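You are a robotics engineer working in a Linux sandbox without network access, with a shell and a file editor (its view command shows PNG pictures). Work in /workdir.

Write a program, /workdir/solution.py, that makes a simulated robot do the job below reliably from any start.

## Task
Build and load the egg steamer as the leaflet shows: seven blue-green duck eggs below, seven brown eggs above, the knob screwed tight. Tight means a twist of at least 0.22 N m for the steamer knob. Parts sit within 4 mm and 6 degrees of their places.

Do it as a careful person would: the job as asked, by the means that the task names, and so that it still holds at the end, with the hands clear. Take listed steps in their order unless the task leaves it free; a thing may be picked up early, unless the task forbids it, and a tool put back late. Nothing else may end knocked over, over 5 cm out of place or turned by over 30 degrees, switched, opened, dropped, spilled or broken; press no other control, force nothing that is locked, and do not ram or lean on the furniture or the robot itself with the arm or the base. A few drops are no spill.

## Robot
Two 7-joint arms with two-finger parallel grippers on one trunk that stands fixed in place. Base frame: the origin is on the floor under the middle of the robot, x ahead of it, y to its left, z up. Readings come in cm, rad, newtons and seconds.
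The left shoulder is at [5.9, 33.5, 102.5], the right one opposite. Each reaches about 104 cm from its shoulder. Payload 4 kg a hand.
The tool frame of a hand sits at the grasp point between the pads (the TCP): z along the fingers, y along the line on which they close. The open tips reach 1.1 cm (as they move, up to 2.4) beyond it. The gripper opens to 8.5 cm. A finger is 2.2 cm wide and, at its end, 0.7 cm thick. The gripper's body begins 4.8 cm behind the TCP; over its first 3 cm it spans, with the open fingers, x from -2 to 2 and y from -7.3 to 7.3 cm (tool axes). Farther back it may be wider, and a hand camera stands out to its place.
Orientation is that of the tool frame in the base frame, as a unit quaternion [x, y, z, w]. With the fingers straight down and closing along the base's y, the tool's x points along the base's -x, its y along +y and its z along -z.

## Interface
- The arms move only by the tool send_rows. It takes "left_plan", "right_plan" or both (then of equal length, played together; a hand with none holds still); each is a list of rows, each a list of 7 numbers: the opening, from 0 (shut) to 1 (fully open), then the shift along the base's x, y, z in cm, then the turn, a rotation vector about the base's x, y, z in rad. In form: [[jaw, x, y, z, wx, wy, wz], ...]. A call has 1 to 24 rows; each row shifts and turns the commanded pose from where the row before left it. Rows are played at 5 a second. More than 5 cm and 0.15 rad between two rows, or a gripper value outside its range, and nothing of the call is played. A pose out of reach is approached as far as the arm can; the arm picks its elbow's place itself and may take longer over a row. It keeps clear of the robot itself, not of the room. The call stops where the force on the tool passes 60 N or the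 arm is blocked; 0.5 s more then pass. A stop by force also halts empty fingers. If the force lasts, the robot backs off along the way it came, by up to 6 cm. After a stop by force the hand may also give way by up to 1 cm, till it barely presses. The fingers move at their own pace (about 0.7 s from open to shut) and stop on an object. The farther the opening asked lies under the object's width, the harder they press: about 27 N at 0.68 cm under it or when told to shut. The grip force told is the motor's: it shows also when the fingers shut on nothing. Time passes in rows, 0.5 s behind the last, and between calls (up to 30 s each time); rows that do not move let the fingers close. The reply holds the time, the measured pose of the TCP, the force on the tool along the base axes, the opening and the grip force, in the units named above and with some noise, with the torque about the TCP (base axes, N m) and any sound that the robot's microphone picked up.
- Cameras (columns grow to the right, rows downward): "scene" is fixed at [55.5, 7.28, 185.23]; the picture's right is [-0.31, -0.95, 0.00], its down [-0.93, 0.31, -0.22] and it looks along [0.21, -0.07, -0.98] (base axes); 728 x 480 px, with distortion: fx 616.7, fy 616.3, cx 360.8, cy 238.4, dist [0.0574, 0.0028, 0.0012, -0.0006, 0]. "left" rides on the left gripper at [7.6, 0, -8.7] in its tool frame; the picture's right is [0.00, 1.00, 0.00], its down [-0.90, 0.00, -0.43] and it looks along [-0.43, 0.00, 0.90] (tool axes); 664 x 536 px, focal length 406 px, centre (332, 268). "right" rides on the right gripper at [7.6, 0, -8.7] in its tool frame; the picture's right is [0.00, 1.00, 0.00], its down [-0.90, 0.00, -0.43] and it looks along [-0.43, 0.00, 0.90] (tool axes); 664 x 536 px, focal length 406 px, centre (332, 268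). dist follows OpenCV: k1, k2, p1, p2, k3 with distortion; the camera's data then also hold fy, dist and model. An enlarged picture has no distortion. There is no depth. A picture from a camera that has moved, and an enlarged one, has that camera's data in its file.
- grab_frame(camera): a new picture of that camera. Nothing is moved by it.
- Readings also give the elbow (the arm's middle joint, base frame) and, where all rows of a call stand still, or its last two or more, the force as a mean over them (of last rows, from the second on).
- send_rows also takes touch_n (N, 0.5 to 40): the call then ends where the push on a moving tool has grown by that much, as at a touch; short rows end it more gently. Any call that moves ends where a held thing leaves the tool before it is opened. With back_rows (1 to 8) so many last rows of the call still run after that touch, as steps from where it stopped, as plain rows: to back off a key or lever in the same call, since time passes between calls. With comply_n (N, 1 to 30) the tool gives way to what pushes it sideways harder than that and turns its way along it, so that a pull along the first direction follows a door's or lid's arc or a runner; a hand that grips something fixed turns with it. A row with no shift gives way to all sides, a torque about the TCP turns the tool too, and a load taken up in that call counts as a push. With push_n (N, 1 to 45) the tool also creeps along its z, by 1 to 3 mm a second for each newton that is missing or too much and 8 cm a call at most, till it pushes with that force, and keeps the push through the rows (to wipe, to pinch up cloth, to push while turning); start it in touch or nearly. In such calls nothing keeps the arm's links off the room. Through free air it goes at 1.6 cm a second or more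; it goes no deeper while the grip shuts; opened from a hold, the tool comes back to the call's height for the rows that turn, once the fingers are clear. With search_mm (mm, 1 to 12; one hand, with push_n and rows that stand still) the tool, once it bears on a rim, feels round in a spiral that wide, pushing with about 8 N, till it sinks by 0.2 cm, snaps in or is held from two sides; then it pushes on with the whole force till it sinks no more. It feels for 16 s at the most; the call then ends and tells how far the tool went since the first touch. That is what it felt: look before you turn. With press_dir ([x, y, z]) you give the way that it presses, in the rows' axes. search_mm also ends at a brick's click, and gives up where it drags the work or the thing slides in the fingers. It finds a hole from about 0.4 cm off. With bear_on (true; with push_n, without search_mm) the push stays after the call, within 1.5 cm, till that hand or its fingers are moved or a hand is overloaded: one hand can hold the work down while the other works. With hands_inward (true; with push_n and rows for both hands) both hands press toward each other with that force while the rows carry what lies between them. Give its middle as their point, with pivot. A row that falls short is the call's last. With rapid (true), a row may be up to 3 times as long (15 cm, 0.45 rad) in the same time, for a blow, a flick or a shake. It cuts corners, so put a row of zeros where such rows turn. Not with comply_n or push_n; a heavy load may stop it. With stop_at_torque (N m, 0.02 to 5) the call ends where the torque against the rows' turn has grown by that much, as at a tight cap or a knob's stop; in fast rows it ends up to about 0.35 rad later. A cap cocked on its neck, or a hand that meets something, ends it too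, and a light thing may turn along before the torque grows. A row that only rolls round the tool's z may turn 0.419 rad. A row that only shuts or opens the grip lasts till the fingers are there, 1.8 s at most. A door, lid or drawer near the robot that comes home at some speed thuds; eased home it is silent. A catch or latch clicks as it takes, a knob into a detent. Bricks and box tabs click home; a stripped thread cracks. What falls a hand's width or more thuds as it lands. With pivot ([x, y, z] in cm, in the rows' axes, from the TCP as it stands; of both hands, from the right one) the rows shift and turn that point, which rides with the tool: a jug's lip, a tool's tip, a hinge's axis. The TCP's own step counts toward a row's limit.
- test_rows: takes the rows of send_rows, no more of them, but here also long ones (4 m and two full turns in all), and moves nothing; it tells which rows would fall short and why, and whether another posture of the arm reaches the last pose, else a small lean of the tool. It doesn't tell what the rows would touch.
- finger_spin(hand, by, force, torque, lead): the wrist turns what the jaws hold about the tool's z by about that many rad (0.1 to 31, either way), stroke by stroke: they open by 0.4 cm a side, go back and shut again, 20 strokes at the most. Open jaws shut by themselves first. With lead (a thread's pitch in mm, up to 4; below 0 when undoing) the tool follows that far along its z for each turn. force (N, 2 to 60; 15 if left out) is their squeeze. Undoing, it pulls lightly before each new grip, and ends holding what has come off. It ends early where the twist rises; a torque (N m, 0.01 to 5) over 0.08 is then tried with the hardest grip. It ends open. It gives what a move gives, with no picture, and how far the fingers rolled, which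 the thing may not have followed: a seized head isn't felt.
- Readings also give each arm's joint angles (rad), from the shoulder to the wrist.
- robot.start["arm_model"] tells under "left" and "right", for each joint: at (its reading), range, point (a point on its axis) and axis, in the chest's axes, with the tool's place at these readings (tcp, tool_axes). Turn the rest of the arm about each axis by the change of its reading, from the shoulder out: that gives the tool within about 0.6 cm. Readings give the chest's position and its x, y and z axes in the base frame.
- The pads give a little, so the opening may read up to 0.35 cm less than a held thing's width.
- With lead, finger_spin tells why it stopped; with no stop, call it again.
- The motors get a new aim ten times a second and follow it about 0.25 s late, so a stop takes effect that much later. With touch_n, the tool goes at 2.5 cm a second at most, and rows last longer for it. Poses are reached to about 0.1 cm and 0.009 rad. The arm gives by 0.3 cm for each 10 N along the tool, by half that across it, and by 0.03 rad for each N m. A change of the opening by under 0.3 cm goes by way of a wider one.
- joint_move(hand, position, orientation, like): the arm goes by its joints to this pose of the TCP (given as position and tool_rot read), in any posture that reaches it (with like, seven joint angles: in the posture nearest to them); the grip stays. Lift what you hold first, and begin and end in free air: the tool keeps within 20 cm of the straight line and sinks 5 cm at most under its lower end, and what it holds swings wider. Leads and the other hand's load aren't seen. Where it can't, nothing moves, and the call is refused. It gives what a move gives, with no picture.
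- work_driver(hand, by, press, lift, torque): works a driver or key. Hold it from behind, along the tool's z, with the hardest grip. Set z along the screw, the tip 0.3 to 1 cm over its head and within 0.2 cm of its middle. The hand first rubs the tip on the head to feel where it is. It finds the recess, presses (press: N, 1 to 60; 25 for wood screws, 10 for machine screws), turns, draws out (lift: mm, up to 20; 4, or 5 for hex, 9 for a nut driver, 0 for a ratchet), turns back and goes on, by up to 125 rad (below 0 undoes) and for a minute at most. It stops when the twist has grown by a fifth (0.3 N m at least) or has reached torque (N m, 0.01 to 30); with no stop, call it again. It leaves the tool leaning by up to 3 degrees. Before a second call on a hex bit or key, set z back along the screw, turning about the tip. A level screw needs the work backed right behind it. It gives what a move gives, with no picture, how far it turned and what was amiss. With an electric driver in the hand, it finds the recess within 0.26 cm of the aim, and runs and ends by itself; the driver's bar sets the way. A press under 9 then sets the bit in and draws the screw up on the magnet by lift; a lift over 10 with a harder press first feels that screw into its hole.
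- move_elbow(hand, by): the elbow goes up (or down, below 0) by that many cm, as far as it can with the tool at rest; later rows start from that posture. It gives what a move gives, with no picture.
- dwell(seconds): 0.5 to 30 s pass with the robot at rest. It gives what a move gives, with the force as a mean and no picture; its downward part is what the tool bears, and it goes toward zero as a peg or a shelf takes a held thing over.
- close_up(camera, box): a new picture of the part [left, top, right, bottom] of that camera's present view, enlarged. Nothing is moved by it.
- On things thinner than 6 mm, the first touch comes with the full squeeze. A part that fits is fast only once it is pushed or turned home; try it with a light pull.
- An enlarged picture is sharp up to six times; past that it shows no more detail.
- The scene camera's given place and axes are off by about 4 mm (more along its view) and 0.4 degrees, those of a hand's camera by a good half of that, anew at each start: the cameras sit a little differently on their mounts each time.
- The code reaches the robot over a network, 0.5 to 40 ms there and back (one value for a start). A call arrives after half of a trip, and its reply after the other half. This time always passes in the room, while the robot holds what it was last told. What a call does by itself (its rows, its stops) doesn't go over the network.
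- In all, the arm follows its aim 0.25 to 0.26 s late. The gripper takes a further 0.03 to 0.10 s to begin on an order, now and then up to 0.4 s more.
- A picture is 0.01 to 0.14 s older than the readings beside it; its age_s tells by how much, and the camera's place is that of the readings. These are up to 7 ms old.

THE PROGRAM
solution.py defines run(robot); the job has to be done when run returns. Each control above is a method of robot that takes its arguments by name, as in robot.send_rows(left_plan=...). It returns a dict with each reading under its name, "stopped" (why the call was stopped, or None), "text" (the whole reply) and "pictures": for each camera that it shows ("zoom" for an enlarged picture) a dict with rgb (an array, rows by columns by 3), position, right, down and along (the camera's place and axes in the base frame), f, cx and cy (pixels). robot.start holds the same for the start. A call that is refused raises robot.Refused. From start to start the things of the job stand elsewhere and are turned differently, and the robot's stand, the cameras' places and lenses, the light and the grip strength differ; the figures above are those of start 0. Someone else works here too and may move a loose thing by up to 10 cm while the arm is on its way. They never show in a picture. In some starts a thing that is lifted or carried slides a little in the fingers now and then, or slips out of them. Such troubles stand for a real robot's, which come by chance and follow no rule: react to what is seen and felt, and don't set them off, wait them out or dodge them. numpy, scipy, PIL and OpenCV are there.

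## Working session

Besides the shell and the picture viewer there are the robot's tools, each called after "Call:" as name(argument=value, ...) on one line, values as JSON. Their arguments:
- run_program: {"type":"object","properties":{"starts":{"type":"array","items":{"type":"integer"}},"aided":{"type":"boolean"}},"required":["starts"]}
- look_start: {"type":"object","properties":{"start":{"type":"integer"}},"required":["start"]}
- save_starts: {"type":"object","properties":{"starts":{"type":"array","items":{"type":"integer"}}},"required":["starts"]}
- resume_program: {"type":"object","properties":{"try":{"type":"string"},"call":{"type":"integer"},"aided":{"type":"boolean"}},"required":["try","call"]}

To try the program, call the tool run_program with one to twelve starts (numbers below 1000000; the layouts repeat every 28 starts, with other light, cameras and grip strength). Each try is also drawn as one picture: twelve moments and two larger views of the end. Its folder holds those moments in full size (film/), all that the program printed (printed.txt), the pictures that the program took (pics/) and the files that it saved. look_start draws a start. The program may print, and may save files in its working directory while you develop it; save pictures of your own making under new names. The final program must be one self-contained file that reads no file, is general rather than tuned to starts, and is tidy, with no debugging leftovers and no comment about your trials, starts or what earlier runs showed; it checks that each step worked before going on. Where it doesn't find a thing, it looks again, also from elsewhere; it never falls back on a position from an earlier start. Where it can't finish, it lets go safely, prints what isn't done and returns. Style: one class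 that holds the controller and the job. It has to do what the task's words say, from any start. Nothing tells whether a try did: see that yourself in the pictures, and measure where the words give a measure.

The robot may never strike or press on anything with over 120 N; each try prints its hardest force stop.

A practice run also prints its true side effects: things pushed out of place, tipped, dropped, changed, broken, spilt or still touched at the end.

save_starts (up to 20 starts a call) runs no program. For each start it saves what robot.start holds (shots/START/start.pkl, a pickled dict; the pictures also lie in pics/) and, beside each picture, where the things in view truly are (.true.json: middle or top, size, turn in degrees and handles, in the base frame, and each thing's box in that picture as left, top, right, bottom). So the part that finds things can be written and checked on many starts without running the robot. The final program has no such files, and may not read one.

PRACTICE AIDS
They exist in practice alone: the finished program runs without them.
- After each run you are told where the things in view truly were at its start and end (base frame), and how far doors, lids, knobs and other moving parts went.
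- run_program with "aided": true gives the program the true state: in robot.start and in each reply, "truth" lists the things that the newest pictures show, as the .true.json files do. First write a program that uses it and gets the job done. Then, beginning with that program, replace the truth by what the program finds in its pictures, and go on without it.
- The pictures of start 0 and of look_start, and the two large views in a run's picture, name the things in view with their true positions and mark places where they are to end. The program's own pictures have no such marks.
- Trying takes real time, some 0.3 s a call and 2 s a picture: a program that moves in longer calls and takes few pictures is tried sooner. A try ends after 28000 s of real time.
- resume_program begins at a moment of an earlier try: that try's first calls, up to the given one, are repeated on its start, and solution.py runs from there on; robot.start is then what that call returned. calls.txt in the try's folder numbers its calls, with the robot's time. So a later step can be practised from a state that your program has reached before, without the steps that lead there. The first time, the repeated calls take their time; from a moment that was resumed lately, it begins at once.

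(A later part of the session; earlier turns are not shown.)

```bash
cd /workdir; ls; wc -l src/*.py; cat mk; cat src/f_job.py
```

```text
al
e1.py
e2.py
e3.py
e4.py
e5.py
ed.py
el
lg
lib.py
lib0.py
meas.py
mech.py
mk
mont.py
off.py
pics
py
res
runs
shots
solution.py
src
src_022
src_035
src_036
src_042
src_053
src_058
start0
sv
t1.py
tmp
tr
vis0.py
vis1.py
  414 src/a_geometry.py
  276 src/b_vision.py
  155 src/c_survey.py
  227 src/d_motion.py
  213 src/e_looking.py
  457 src/f_job.py
  120 src/z_dev.py
 1862 total
#!/bin/bash
cd /workdir; cat src/[a-w]_*.py src/z_dev.py "$@" > solution.py; python3 -c "import solution"; date
    # ------------------------------------------------------------ handling

    def grasps(self, thing, hands, tilts, depths, margin=.05, by_ends=False):
        """Ways to grip a thing with its axis at one of these tilts to the fingers."""
        options = []
        spares = (.9,) if thing.kind in EGG_IN_TRAY else (1.6, .9)
        for hand, tilt, depth, spare in product(hands, tilts, depths, spares):
            if by_ends:
                hold = gripped(endwise(thing), tilt, depth)
                ways = [(endwise(thing), side * thing.frame[:, 1]) for side in (1, -1)]
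            elif is_lying(thing):
                hold = gripped(thing, tilt, min(depth, thing.radius - .15))
                ends = [thing, flipped(thing)] if thing.kind in TUBES else [thing]
                ways = [(end, -UP) for end in ends]
            else:
                hold = gripped(thing, tilt, depth)
                natural = bearing(thing.middle - self.shoulder[hand])
                ways = [(thing, heading(natural + offset)) for offset in range(-72, 73, 12)]
            for seen_as, forward in ways:
                pose = holding_pose(hold, thing.middle, forward, seen_as.frame[:, 2])
                poses = [backed(pose, back) for back in (0, 1.5, 3.5, HOVER)] + [raised(pose, 4)]
                jaw = grip_width(seen_as) + spare
                cost = (self.rating(hand, poses, jaw, thing, margin) + .3 * tilts.index(tilt)
                        - 1.5 * depth - .5 * spare + .2 * self.is_parked(hand))
                options.append(SimpleNamespace(
                    cost=cost, hand=hand, jaw=jaw, pose=backed(pose, HOVER), thing=thing,
                    seen_as=seen_as, hold=hold, forward=forward))
        return options

    def effort_at_rod(self, hand, hold):
        """The strain of building in a thing that is held in this way."""
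        rod, shoulder = self.stack[1], self.shoulder[hand]
        forward = heading(bearing(rod.middle - shoulder))
        middle, swing = along(rod, (rod.height + hold.height) / 2 + 1.5), 20 * (hold.kind == 'knob')
        if hold.kind in EGG_IN_TRAY:
            middle, swing = self.top_disc().middle - HOLE_CIRCLE * forward, .55 * HOLE_ANGLE
        return strain(shoulder, swung(holding_pose(hold, middle, forward), rod.middle, swing))

    def fitting_grasps(self, thing, hands, depths, margin=.05):
        """The grasps with which a thing can also be built in, at the cost of both."""
        options = []
        for hand, (rank, tilt) in product(hands, enumerate(GRIPS[thing.kind].tilts)):
            effort = self.effort_at_rod(hand, gripped(thing, tilt, depths[0]))
            if effort < .9:
                options += [changed(grasp, cost=grasp.cost + .3 * rank + 6 * max(effort - .55, 0))
                            for grasp in self.grasps(thing, [hand], [tilt], depths, margin)]
        return options

    def approach(self, pose, thing):
        """Slides the open fingers round a thing."""
        touched = self.move(backed(pose, HOVER - 1.5), pose, step=.5, touch_n=4)
        if np.linalg.norm(self.pose(self.hand)[0] - pose[0]) > (.4 if touched else .55):
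            raise RuntimeError(f'the fingers met something on their way to the {thing.kind}')

    def pick(self, options):
        """Takes up a thing by the best of these grasps, after a last look at it."""
        grasp = self.go_to_best(options)
        if self.is_wound_up():
            self.park(self.hand)
            grasp = self.go_to_best(options)
        view = self.look(balls_of(grasp.thing))
        least = .4 if is_lying(grasp.thing) else .5
        thing = self.find(grasp.seen_as, view, 1.2, (0, -4, 4), least=least)
        pose = holding_pose(grasp.hold, thing.middle, grasp.forward, thing.frame[:, 2])
        self.approach(pose, thing)
        self.grip(grip_width(thing) - GRIPS[thing.kind].squeeze)
        self.loose = [other for other in self.loose if other is not grasp.thing]
        self.held, self.source = in_tool(thing, self.pose(self.hand)), pose
        self.held.middle[1] = 0
        self.check_hold()
        self.move(raised(pose, 3), step=1.5)

    def in_hand(self):
        return in_room(self.held, self.pose(self.hand))

    def review_hold(self, view):
        """Takes from a view how the held thing really sits in the fingers."""
        thing = self.in_hand()
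        found = locate(thing, self.past_others(view, thing), .5, freedom=IN_HAND)
        if found.score > .55:
            self.held = in_tool(found, self.pose(self.hand))

    def lower(self, height, step, **guard):
        """Lowers the held thing's bottom to that height; tells whether it touched before."""
        pose = self.aim[self.hand]
        drop = bottom(in_room(self.held, pose)) - height
        return drop > 0 and self.move(raised(pose, -drop), step=step, **guard)

    def draw_back(self, jaw):
        self.grip(jaw)
        pose = self.aim[self.hand]
        self.move(backed(pose, 3), raised(backed(pose, HOVER), 1.5), step=2.5)

    def let_go(self, spare):
        """Opens the fingers by spare, draws back and returns the thing as it was left."""
        thing, self.held = self.in_hand(), None
        self.draw_back(grip_width(thing) + spare)
        return true_shape(thing)

    def put_down(self, places):
        """Sets the held thing down at the best of the places: pairs of a cost and a tool pose."""
        jaw = grip_width(self.held) + .9
        pose = self.go_to_best([
            SimpleNamespace(cost=cost + self.rating(self.hand, [pose], jaw, margin=-.1),
                            hand=self.hand, pose=raised(pose, 3))
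            for cost, pose in sorted(places, key=lambda place: place[0])[:60]]).pose
        self.move(raised(pose, -2.5), raised(pose, -3.1), step=.3, touch_n=3)
        self.loose.append(self.let_go(.9))

    def free_places(self):
        """Places on the open table for the held thing, from which it is easy to take again."""
        thing, shoulder, places = in_room(self.held, self.source), self.shoulder[self.hand], []
        height = TABLE_HEIGHT + (thing.radius if is_lying(thing) else thing.height / 2)
        spots, room = map_at(height)[::10, ::10].reshape(-1, 3), self.room[::10, ::10].flatten()
        for other in self.things():
            room = np.minimum(room, gaps(np.c_[spots, np.zeros(len(spots))], other))
        next_hold = gripped(true_shape(thing), GRIPS[thing.kind].tilts[0], 1)
        for (spot, space), offset in product(zip(spots[room > 3.5], room[room > 3.5]),
                                             (0, -40, 40, -80, 80)):
            azimuth = bearing(spot - shoulder) + offset
            next_azimuth = azimuth - np.copysign(90, offset) * thing.endwise
            poses = (level_pose(self.held, spot, azimuth, is_lying(thing)),
                     level_pose(next_hold, spot, next_azimuth, is_lying(true_shape(thing))))
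            effort = max(strain(shoulder, pose) for pose in poses)
            if effort < .8:
                cost = 2 * effort + apart(spot, thing.middle) / 30 - min(space, 7) / 2
                places.append((cost, poses[0]))
        return places

    # ------------------------------------------------------------ the job

    def lift_off_rod(self):
        rise = top(self.stack[1]) + 2 - bottom(self.in_hand())
        self.move(raised(self.aim[self.hand], max(rise, 0)), step=1)

    def start_on_rod(self, seat, depth, turns):
        """Gets the held part's bore over the rod's tip and that deep onto it."""
        rod, jaw = self.stack[1], grip_width(self.held)
        over = (rod.height + self.held.height) / 2
        for _ in range(3):
            tip = along(rod, over)
            options = []
            for offset in turns:
                forward = heading(bearing(tip - self.shoulder[self.hand]) + offset)
                pose = holding_pose(self.held, tip, forward)
                way = [raised(pose, z) for z in np.linspace(1.2, seat - top(rod), 8)]
                beside = pose[0] + 1.2 * UP - (self.held.radius + 6) * forward, pose[1]
                options.append(SimpleNamespace(
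                    cost=self.rating(self.hand, way, jaw + 1.4, rod) + abs(offset - turns[0]) / 60,
                    hand=self.hand, pose=beside, forward=forward))
            forward = self.go_to_best(options).forward
            self.review_hold(self.look(balls_of(self.in_hand())))
            view = self.look(balls_of(rod)[-6:])
            self.shift_steamer(self.find(rod, view, 1.3, least=.45).middle - rod.middle)
            pose = holding_pose(self.held, along(rod, over), forward)
            self.move(raised(pose, 1.1), raised(pose, .6), step=2.5)
            for _ in range(2):
                if self.lower(top(rod) - depth - 1.2, .3, touch_n=2.5):
                    self.call('send_rows', **self.plan([self.aim[self.hand]] * 3), push_n=4,
                              search_mm=3, press_dir=[0, 0, -1])
                    self.aim[self.hand] = self.pose(self.hand)
                    self.check_hold()
                if bottom(self.in_hand()) < top(rod) - depth:
                    return
            self.lift_off_rod()
        raise RuntimeError(f'the {self.held.kind} does not go onto the rod')

    def seat_height(self):
        """The height of the top of what is on the rod."""
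        return TABLE_HEIGHT + FOOT_FLOOR + sum(part.height for part in self.stack[2:])

    def move_aside(self, part):
        """Takes a part to a free spot by whatever grasp there is, and returns it as it was left."""
        if is_lying(part):
            self.pick(self.grasps(part, SIDES, (90, 75, 60), (1.1, .7, .45))
                      + self.grasps(part, SIDES, (0, 20, 35), (1.1, 1.7, .5), by_ends=True))
        else:
            self.pick(self.grasps(part, SIDES, (30, 15, 0, 52, 68), (1.1, .7)))
        self.put_down(self.free_places())
        return self.loose[-1]

    def take_part(self, kind):
        """Picks a part up ready for the rod; one that is hemmed in goes to a free spot first."""
        part = max(self.all_loose(kind), key=lambda thing: thing.middle[1])
        options = self.fitting_grasps(part, SIDES, GRIPS[kind].depths, margin=.35)
        for _ in range(2):
            if all(option.cost == np.inf for option in options):
                part = self.move_aside(part)
                options = self.fitting_grasps(part, SIDES, GRIPS[kind].depths)
        self.pick(options)

    def thread(self, kind):
        """Slides a spacer, plate or sleeve down the rod onto what is there."""
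        seat = self.seat_height()
        self.take_part(kind)
        self.start_on_rod(seat, 2, (0, -15, 15, -30, 30))
        for _ in range(5):
            if not self.lower(seat + .45, .8, touch_n=7, comply_n=1.2):
                break
        for _ in range(3):
            self.lower(seat - .6, .15, touch_n=3.5)
            if bottom(self.in_hand()) < seat + .25:
                break
        if abs(bottom(self.in_hand()) - seat) > .45:
            raise RuntimeError(f'the {kind} does not reach its seat')
        part = self.let_go(1.4)
        middle = *self.stack[1].middle[:2], seat + part.height / 2
        self.stack.append(make_thing(kind, middle, spin(bearing(part.frame[:, 0]))))

    def review_plate(self, plate, view, least=.5):
        """Takes from a view where a plate on the rod is and how it is turned."""
        found = self.find(plate, view, .8, range(-24, 25, 3), ROCKING, least)
        self.shift_steamer(found.middle - plate.middle)
        plate.frame = found.frame

    def lead(self, plate, index):
        """How far a hole has been turned past the place where it is easiest to fill."""
        straight = bearing(plate.middle - self.shoulder[plate.loader])
        return wrap(SIDES[plate.loader] * (inward(plate, index) - straight) + 10)

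    def near_holes(self, plate):
        """The empty holes within reach, the one that has been turned farthest first."""
        most = 60 if 0 < len(plate.eggs) < 6 else 35
        near = [k for k in range(7) if k not in plate.eggs and -25 < self.lead(plate, k) < most]
        return sorted(near, key=lambda k: -self.lead(plate, k))

    def take_egg(self, kind, plate):
        """Picks up an egg for a plate; one of its own if it must be turned to an empty hole."""
        eggs, lower_plate = self.all_loose(kind), self.stack[3]
        plate.loader = plate.loader or ('left' if eggs[0].middle[1] > plate.middle[1] else 'right')
        hands, depths = [plate.loader], GRIPS[kind].depths
        if not self.near_holes(plate):
            index = min(plate.eggs, key=lambda k: abs(self.lead(plate, k) - 5))
            eggs, depths = [egg_in(plate, index, plate.eggs.pop(index))], depths[-1:]
        elif len(plate.eggs) == 6:
            depths = depths[-1:]
            if plate is not lower_plate:
                shoulder = self.shoulder[plate.loader]
                near = min(eggs_of(lower_plate), key=lambda egg: apart(egg.middle, shoulder))
                self.face(near, 26, (78, 70), hands)
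                self.review_plate(lower_plate, self.look(balls_of(lower_plate)), .3)
        self.pick([grasp for egg in eggs for grasp in self.fitting_grasps(egg, hands, depths)])

    def turn_plate(self, plate, angle):
        """Turns a plate with the held egg; the hand turns along as far as the arm lets it."""
        pose, middle = self.aim[self.hand], in_room(self.held, self.aim[self.hand]).middle
        angles = [*np.linspace(0, angle + HOLE_PLAY * np.sign(angle), 9)[1:], angle]
        ways = []
        for lag in (0, .35, .7):
            way = [swung(swung(pose, middle, -lag * a), plate.middle, a) for a in angles]
            whole = [*way, swung(way[-1], middle, angle / 12), backed(way[-1], 2)]
            if self.clearance(whole, hand_balls(grip_width(self.held) + .5)).min() > .05 or not lag:
                effort = max(strain(self.shoulder[self.hand], pose) for pose in way)
                ways.append((lag + 4 * max(effort - .7, 0) + 9 * self.falls_short(whole), way))
        if self.move(*min(ways, key=lambda pair: pair[0])[1], step=2, touch_n=7):
            angle = wrap(bearing(self.in_hand().middle - plate.middle)
                         - bearing(middle - plate.middle))
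        plate.frame = spin(angle) @ plate.frame

    def load_egg(self, kind):
        """Stands an egg in a near hole of the top plate and turns the next hole near with it."""
        plate, lower_plate = self.top_disc(), self.stack[3]
        self.take_egg(kind, plate)
        hand, side, index = self.hand, SIDES[self.hand], self.near_holes(plate)[0]

        def seated(offset):
            egg = egg_in(plate, index, kind)
            return holding_pose(self.held, egg.middle, heading(inward(plate, index) + offset),
                                egg.frame[:, 2])

        def swing():
            if len(plate.eggs) < 6:
                return side * (HOLE_ANGLE - self.lead(plate, index))
            return wrap(bearing(lower_plate.frame[:, 0]) - bearing(plate.frame[:, 0]), HOLE_ANGLE)

        options = []
        for offset in range(-25, 26, 5):
            pose = seated(offset)
            way = [pose, backed(pose, 2), raised(pose, 3)]
            effort = strain(self.shoulder[hand], swung(pose, plate.middle, swing()))
            cost = self.rating(hand, way, grip_width(self.held) + .5) + np.clip(effort - .6, 0, .5)
            options.append(SimpleNamespace(
                cost=cost + abs(offset + 15 * side) / 100, hand=hand, offset=offset,
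                pose=(pose[0] + 6.5 * UP - 5 * heading(inward(plate, index)), pose[1])))
        offset = self.go_to_best(options).offset
        view = self.look()
        self.review_plate(plate, view)
        self.review_hold(view)
        pose = seated(offset)
        self.move(raised(pose, 5.5), raised(pose, 3), step=2.5)
        self.correct_aim()
        if self.move(raised(pose, .45), step=.5, touch_n=4):
            raise RuntimeError(f'the {kind} does not go into its hole')
        if abs(swing()) > 1:
            self.turn_plate(plate, swing())
        egg = egg_in(plate, index, kind)
        self.lower(bottom(egg) - .05, .15, touch_n=3)
        self.let_go(.5)
        self.find(egg, self.look(balls_of(egg)), .4, freedom=IN_HAND)
        plate.eggs[index] = kind

    def leeway(self, knob):
        """How far the hand on the knob can be swung to either side of the arm's own direction."""
        pose, shoulder = self.aim[self.hand], self.shoulder[self.hand]
        straight = swung(pose, knob.middle, -self.angle_on(knob))
        return max([20] + [angle for angle in range(25, 56, 5)
                           if strain(shoulder, swung(straight, knob.middle, angle)) < .8])

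    def angle_on(self, knob):
        """How far the hand on the knob is swung from the arm's own direction."""
        return (tool_angles(self.aim[self.hand][1])[0]
                - bearing(knob.middle - self.shoulder[self.hand]))

    def start_knob(self):
        """Sets the knob on the rod and gives it a first twist to catch the thread."""
        self.take_part('knob')
        self.start_on_rod(self.seat_height(), KNOB_LEAD_IN / 2, (35, 20, 0))
        knob, pose = make_thing('knob', self.in_hand().middle), self.aim[self.hand]
        self.stack.append(knob)
        self.held, angle = None, -min(self.leeway(knob), 35) - self.angle_on(knob)
        self.move(*[swung(pose, knob.middle, a) for a in np.linspace(0, angle, 9)[1:]], step=2,
                  stop_at_torque=RUNNING_TORQUE)
        self.draw_back(grip_width(knob) + 1.4)

    def tighten_knob(self):
        """Runs the knob down stroke by stroke, and tightens it with a slow, firm one."""
        knob, width = self.stack[-1], grip_width(self.stack[-1])
        seated = self.seat_height() - knob.height / 2
        distance = min(apart(knob.middle, shoulder) for shoulder in self.shoulder.values())
        hold = gripped(knob, np.interp(distance, (89, 96), (50, 62)), 1.9)
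        hold.middle += .5 * hold.frame[:, 2]

        def pose_at(hand, angle):
            return holding_pose(hold, knob.middle,
                                heading(bearing(knob.middle - self.shoulder[hand]) + angle))

        def turn_to(angle, **options):
            angles = np.linspace(self.angle_on(knob), angle, 13)[1:]
            return self.move(*[pose_at(hand, a) for a in angles], **options)

        def regrip(angle, jaw):
            self.grip(width + .9)
            turn_to(angle)
            self.correct_aim()
            self.grip(jaw)
            if abs(self.state[hand + '_gripper_width'] - width) > .35:
                raise RuntimeError('the knob is not properly in the fingers')

        def cinch():
            """Turns on by small steps in the hardest grip; tells whether the knob is tight."""
            regrip(20, 0)
            twists = [0, 0]
            while self.angle_on(knob) > -25 and min(twists[-2:]) < 1.5 * TIGHT_TORQUE:
                turn_to(self.angle_on(knob) - 3)
                twists.append(self.resistance(knob))
            return sorted(twists)[-2] > 1.35 * TIGHT_TORQUE

        hand = self.go_to_best([
            SimpleNamespace(cost=self.rating(hand, [pose_at(hand, 20)], width + .9, knob),
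                            hand=hand, jaw=width + 1.4, pose=backed(pose_at(hand, 0), HOVER))
            for hand in SIDES]).hand
        found = self.find(knob, self.look(balls_of(knob)), 1.3)
        self.shift_steamer(found.middle - knob.middle)
        self.approach(pose_at(hand, 0), knob)
        reach = self.leeway(knob)
        for _ in range(3200 // (2 * reach)):
            regrip(reach, width - .55)
            firm = turn_to(-reach, stop_at_torque=RUNNING_TORQUE)
            drop = THREAD_PITCH * (reach - self.angle_on(knob)) / 360
            knob.middle[2] = max(knob.middle[2] - drop, seated)
            if knob.middle[2] <= seated + .4 * firm and cinch() and cinch():
                self.draw_back(width + 1.4)
                self.find(knob, self.look(), .8)
                self.tight = True
                return
        raise RuntimeError('the knob does not get tight')

    def resistance(self, knob):
        """The torque about its axis (N m) with which the knob resists being turned further."""
        lever = (self.pose(self.hand)[0] - knob.middle) / 100
        return (self.state[self.hand + '_wrist_torque'][2]
                + np.cross(lever, self.state[self.hand + '_wrist_force'])[2])

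    def look_on_rod(self, kind):
        """Counts a part that was lost at the rod as built in, if it shows on its seat."""
        rod = self.stack[1]
        seat = top(rod) - KNOB_LEAD_IN if kind == 'knob' else self.seat_height()
        part = resting(kind, rod.middle, floor=seat - TABLE_HEIGHT)
        view = self.view_of(part, 21 + part.radius, (55, 45, 65))
        self.stack.append(self.find(part, view, .5, range(-24, 25, 3), ROCKING, .47))

    def make_safe(self):
        """After a step has failed: sets down what is still held and lifts the hand clear."""
        hand = self.hand
        self.aim[hand] = self.pose(hand)
        at_rod = self.held and apart(self.in_hand().middle, self.stack[1].middle) < 1.5
        if self.held and self.state[hand + '_gripper_width'] > grip_width(self.held) - .35:
            if at_rod:
                self.lift_off_rod()
            elif apart(self.aim[hand][0], self.source[0]) > 1:
                with suppress(RuntimeError):
                    self.move(self.eased(raised(self.aim[hand], 4)), step=1.5)
            self.put_down([(-9, self.source)] + self.free_places() * (self.held.radius < 2))
        lost, self.held = self.held, None
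        self.grip(self.state[hand + '_gripper_width'] + .8)
        self.move(self.eased(backed(self.aim[hand], 4)), step=1.5)
        if lost and at_rod:
            self.look_on_rod(lost.kind)

    def to_do(self):
        return STEPS[sum(1 + len(part.eggs) for part in self.stack[2:]) + self.tight:]

    def do_step(self):
        """Does the next step of the job, after a new look at the table where that is due."""
        if self.held:
            self.make_safe()
        if not self.calibrated:
            self.survey(['plate'])
            self.calibrate()
            self.calibrated = True
        if not self.surveyed:
            self.survey(GRIPS)
            self.surveyed = True
        kind = self.to_do()[0]
        if kind in EGG_IN_TRAY:
            return self.load_egg(kind)
        self.park(self.hand)
        if kind == 'knob':
            self.start_knob()
        elif kind == 'tightening':
            self.tighten_knob()
        else:
            self.thread(kind)

    def do_job(self):
        """Works through the steps, tries each up to five times, and ends with the hands clear."""
        troubles, setbacks = (RuntimeError, ValueError, self.robot.Refused), []
        for _ in range(3 * len(STEPS)):
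            if not self.to_do() or setbacks.count(len(self.to_do())) == 5:
                break
            try:
                self.do_step()
            except troubles as trouble:
                print(f'Setback: {trouble}.')
                setbacks.append(len(self.to_do()))
                self.shunned.append(self.chosen)
                self.surveyed = False
                with suppress(*troubles):
                    self.make_safe()
        for hand in (self.hand, *SIDES):
            with suppress(*troubles):
                self.park(hand)
        print('Not done: ' + ', '.join(self.to_do()) if self.to_do() else 'The steamer is built.')


def run(robot):
    EggSteamer(robot).do_job()
```

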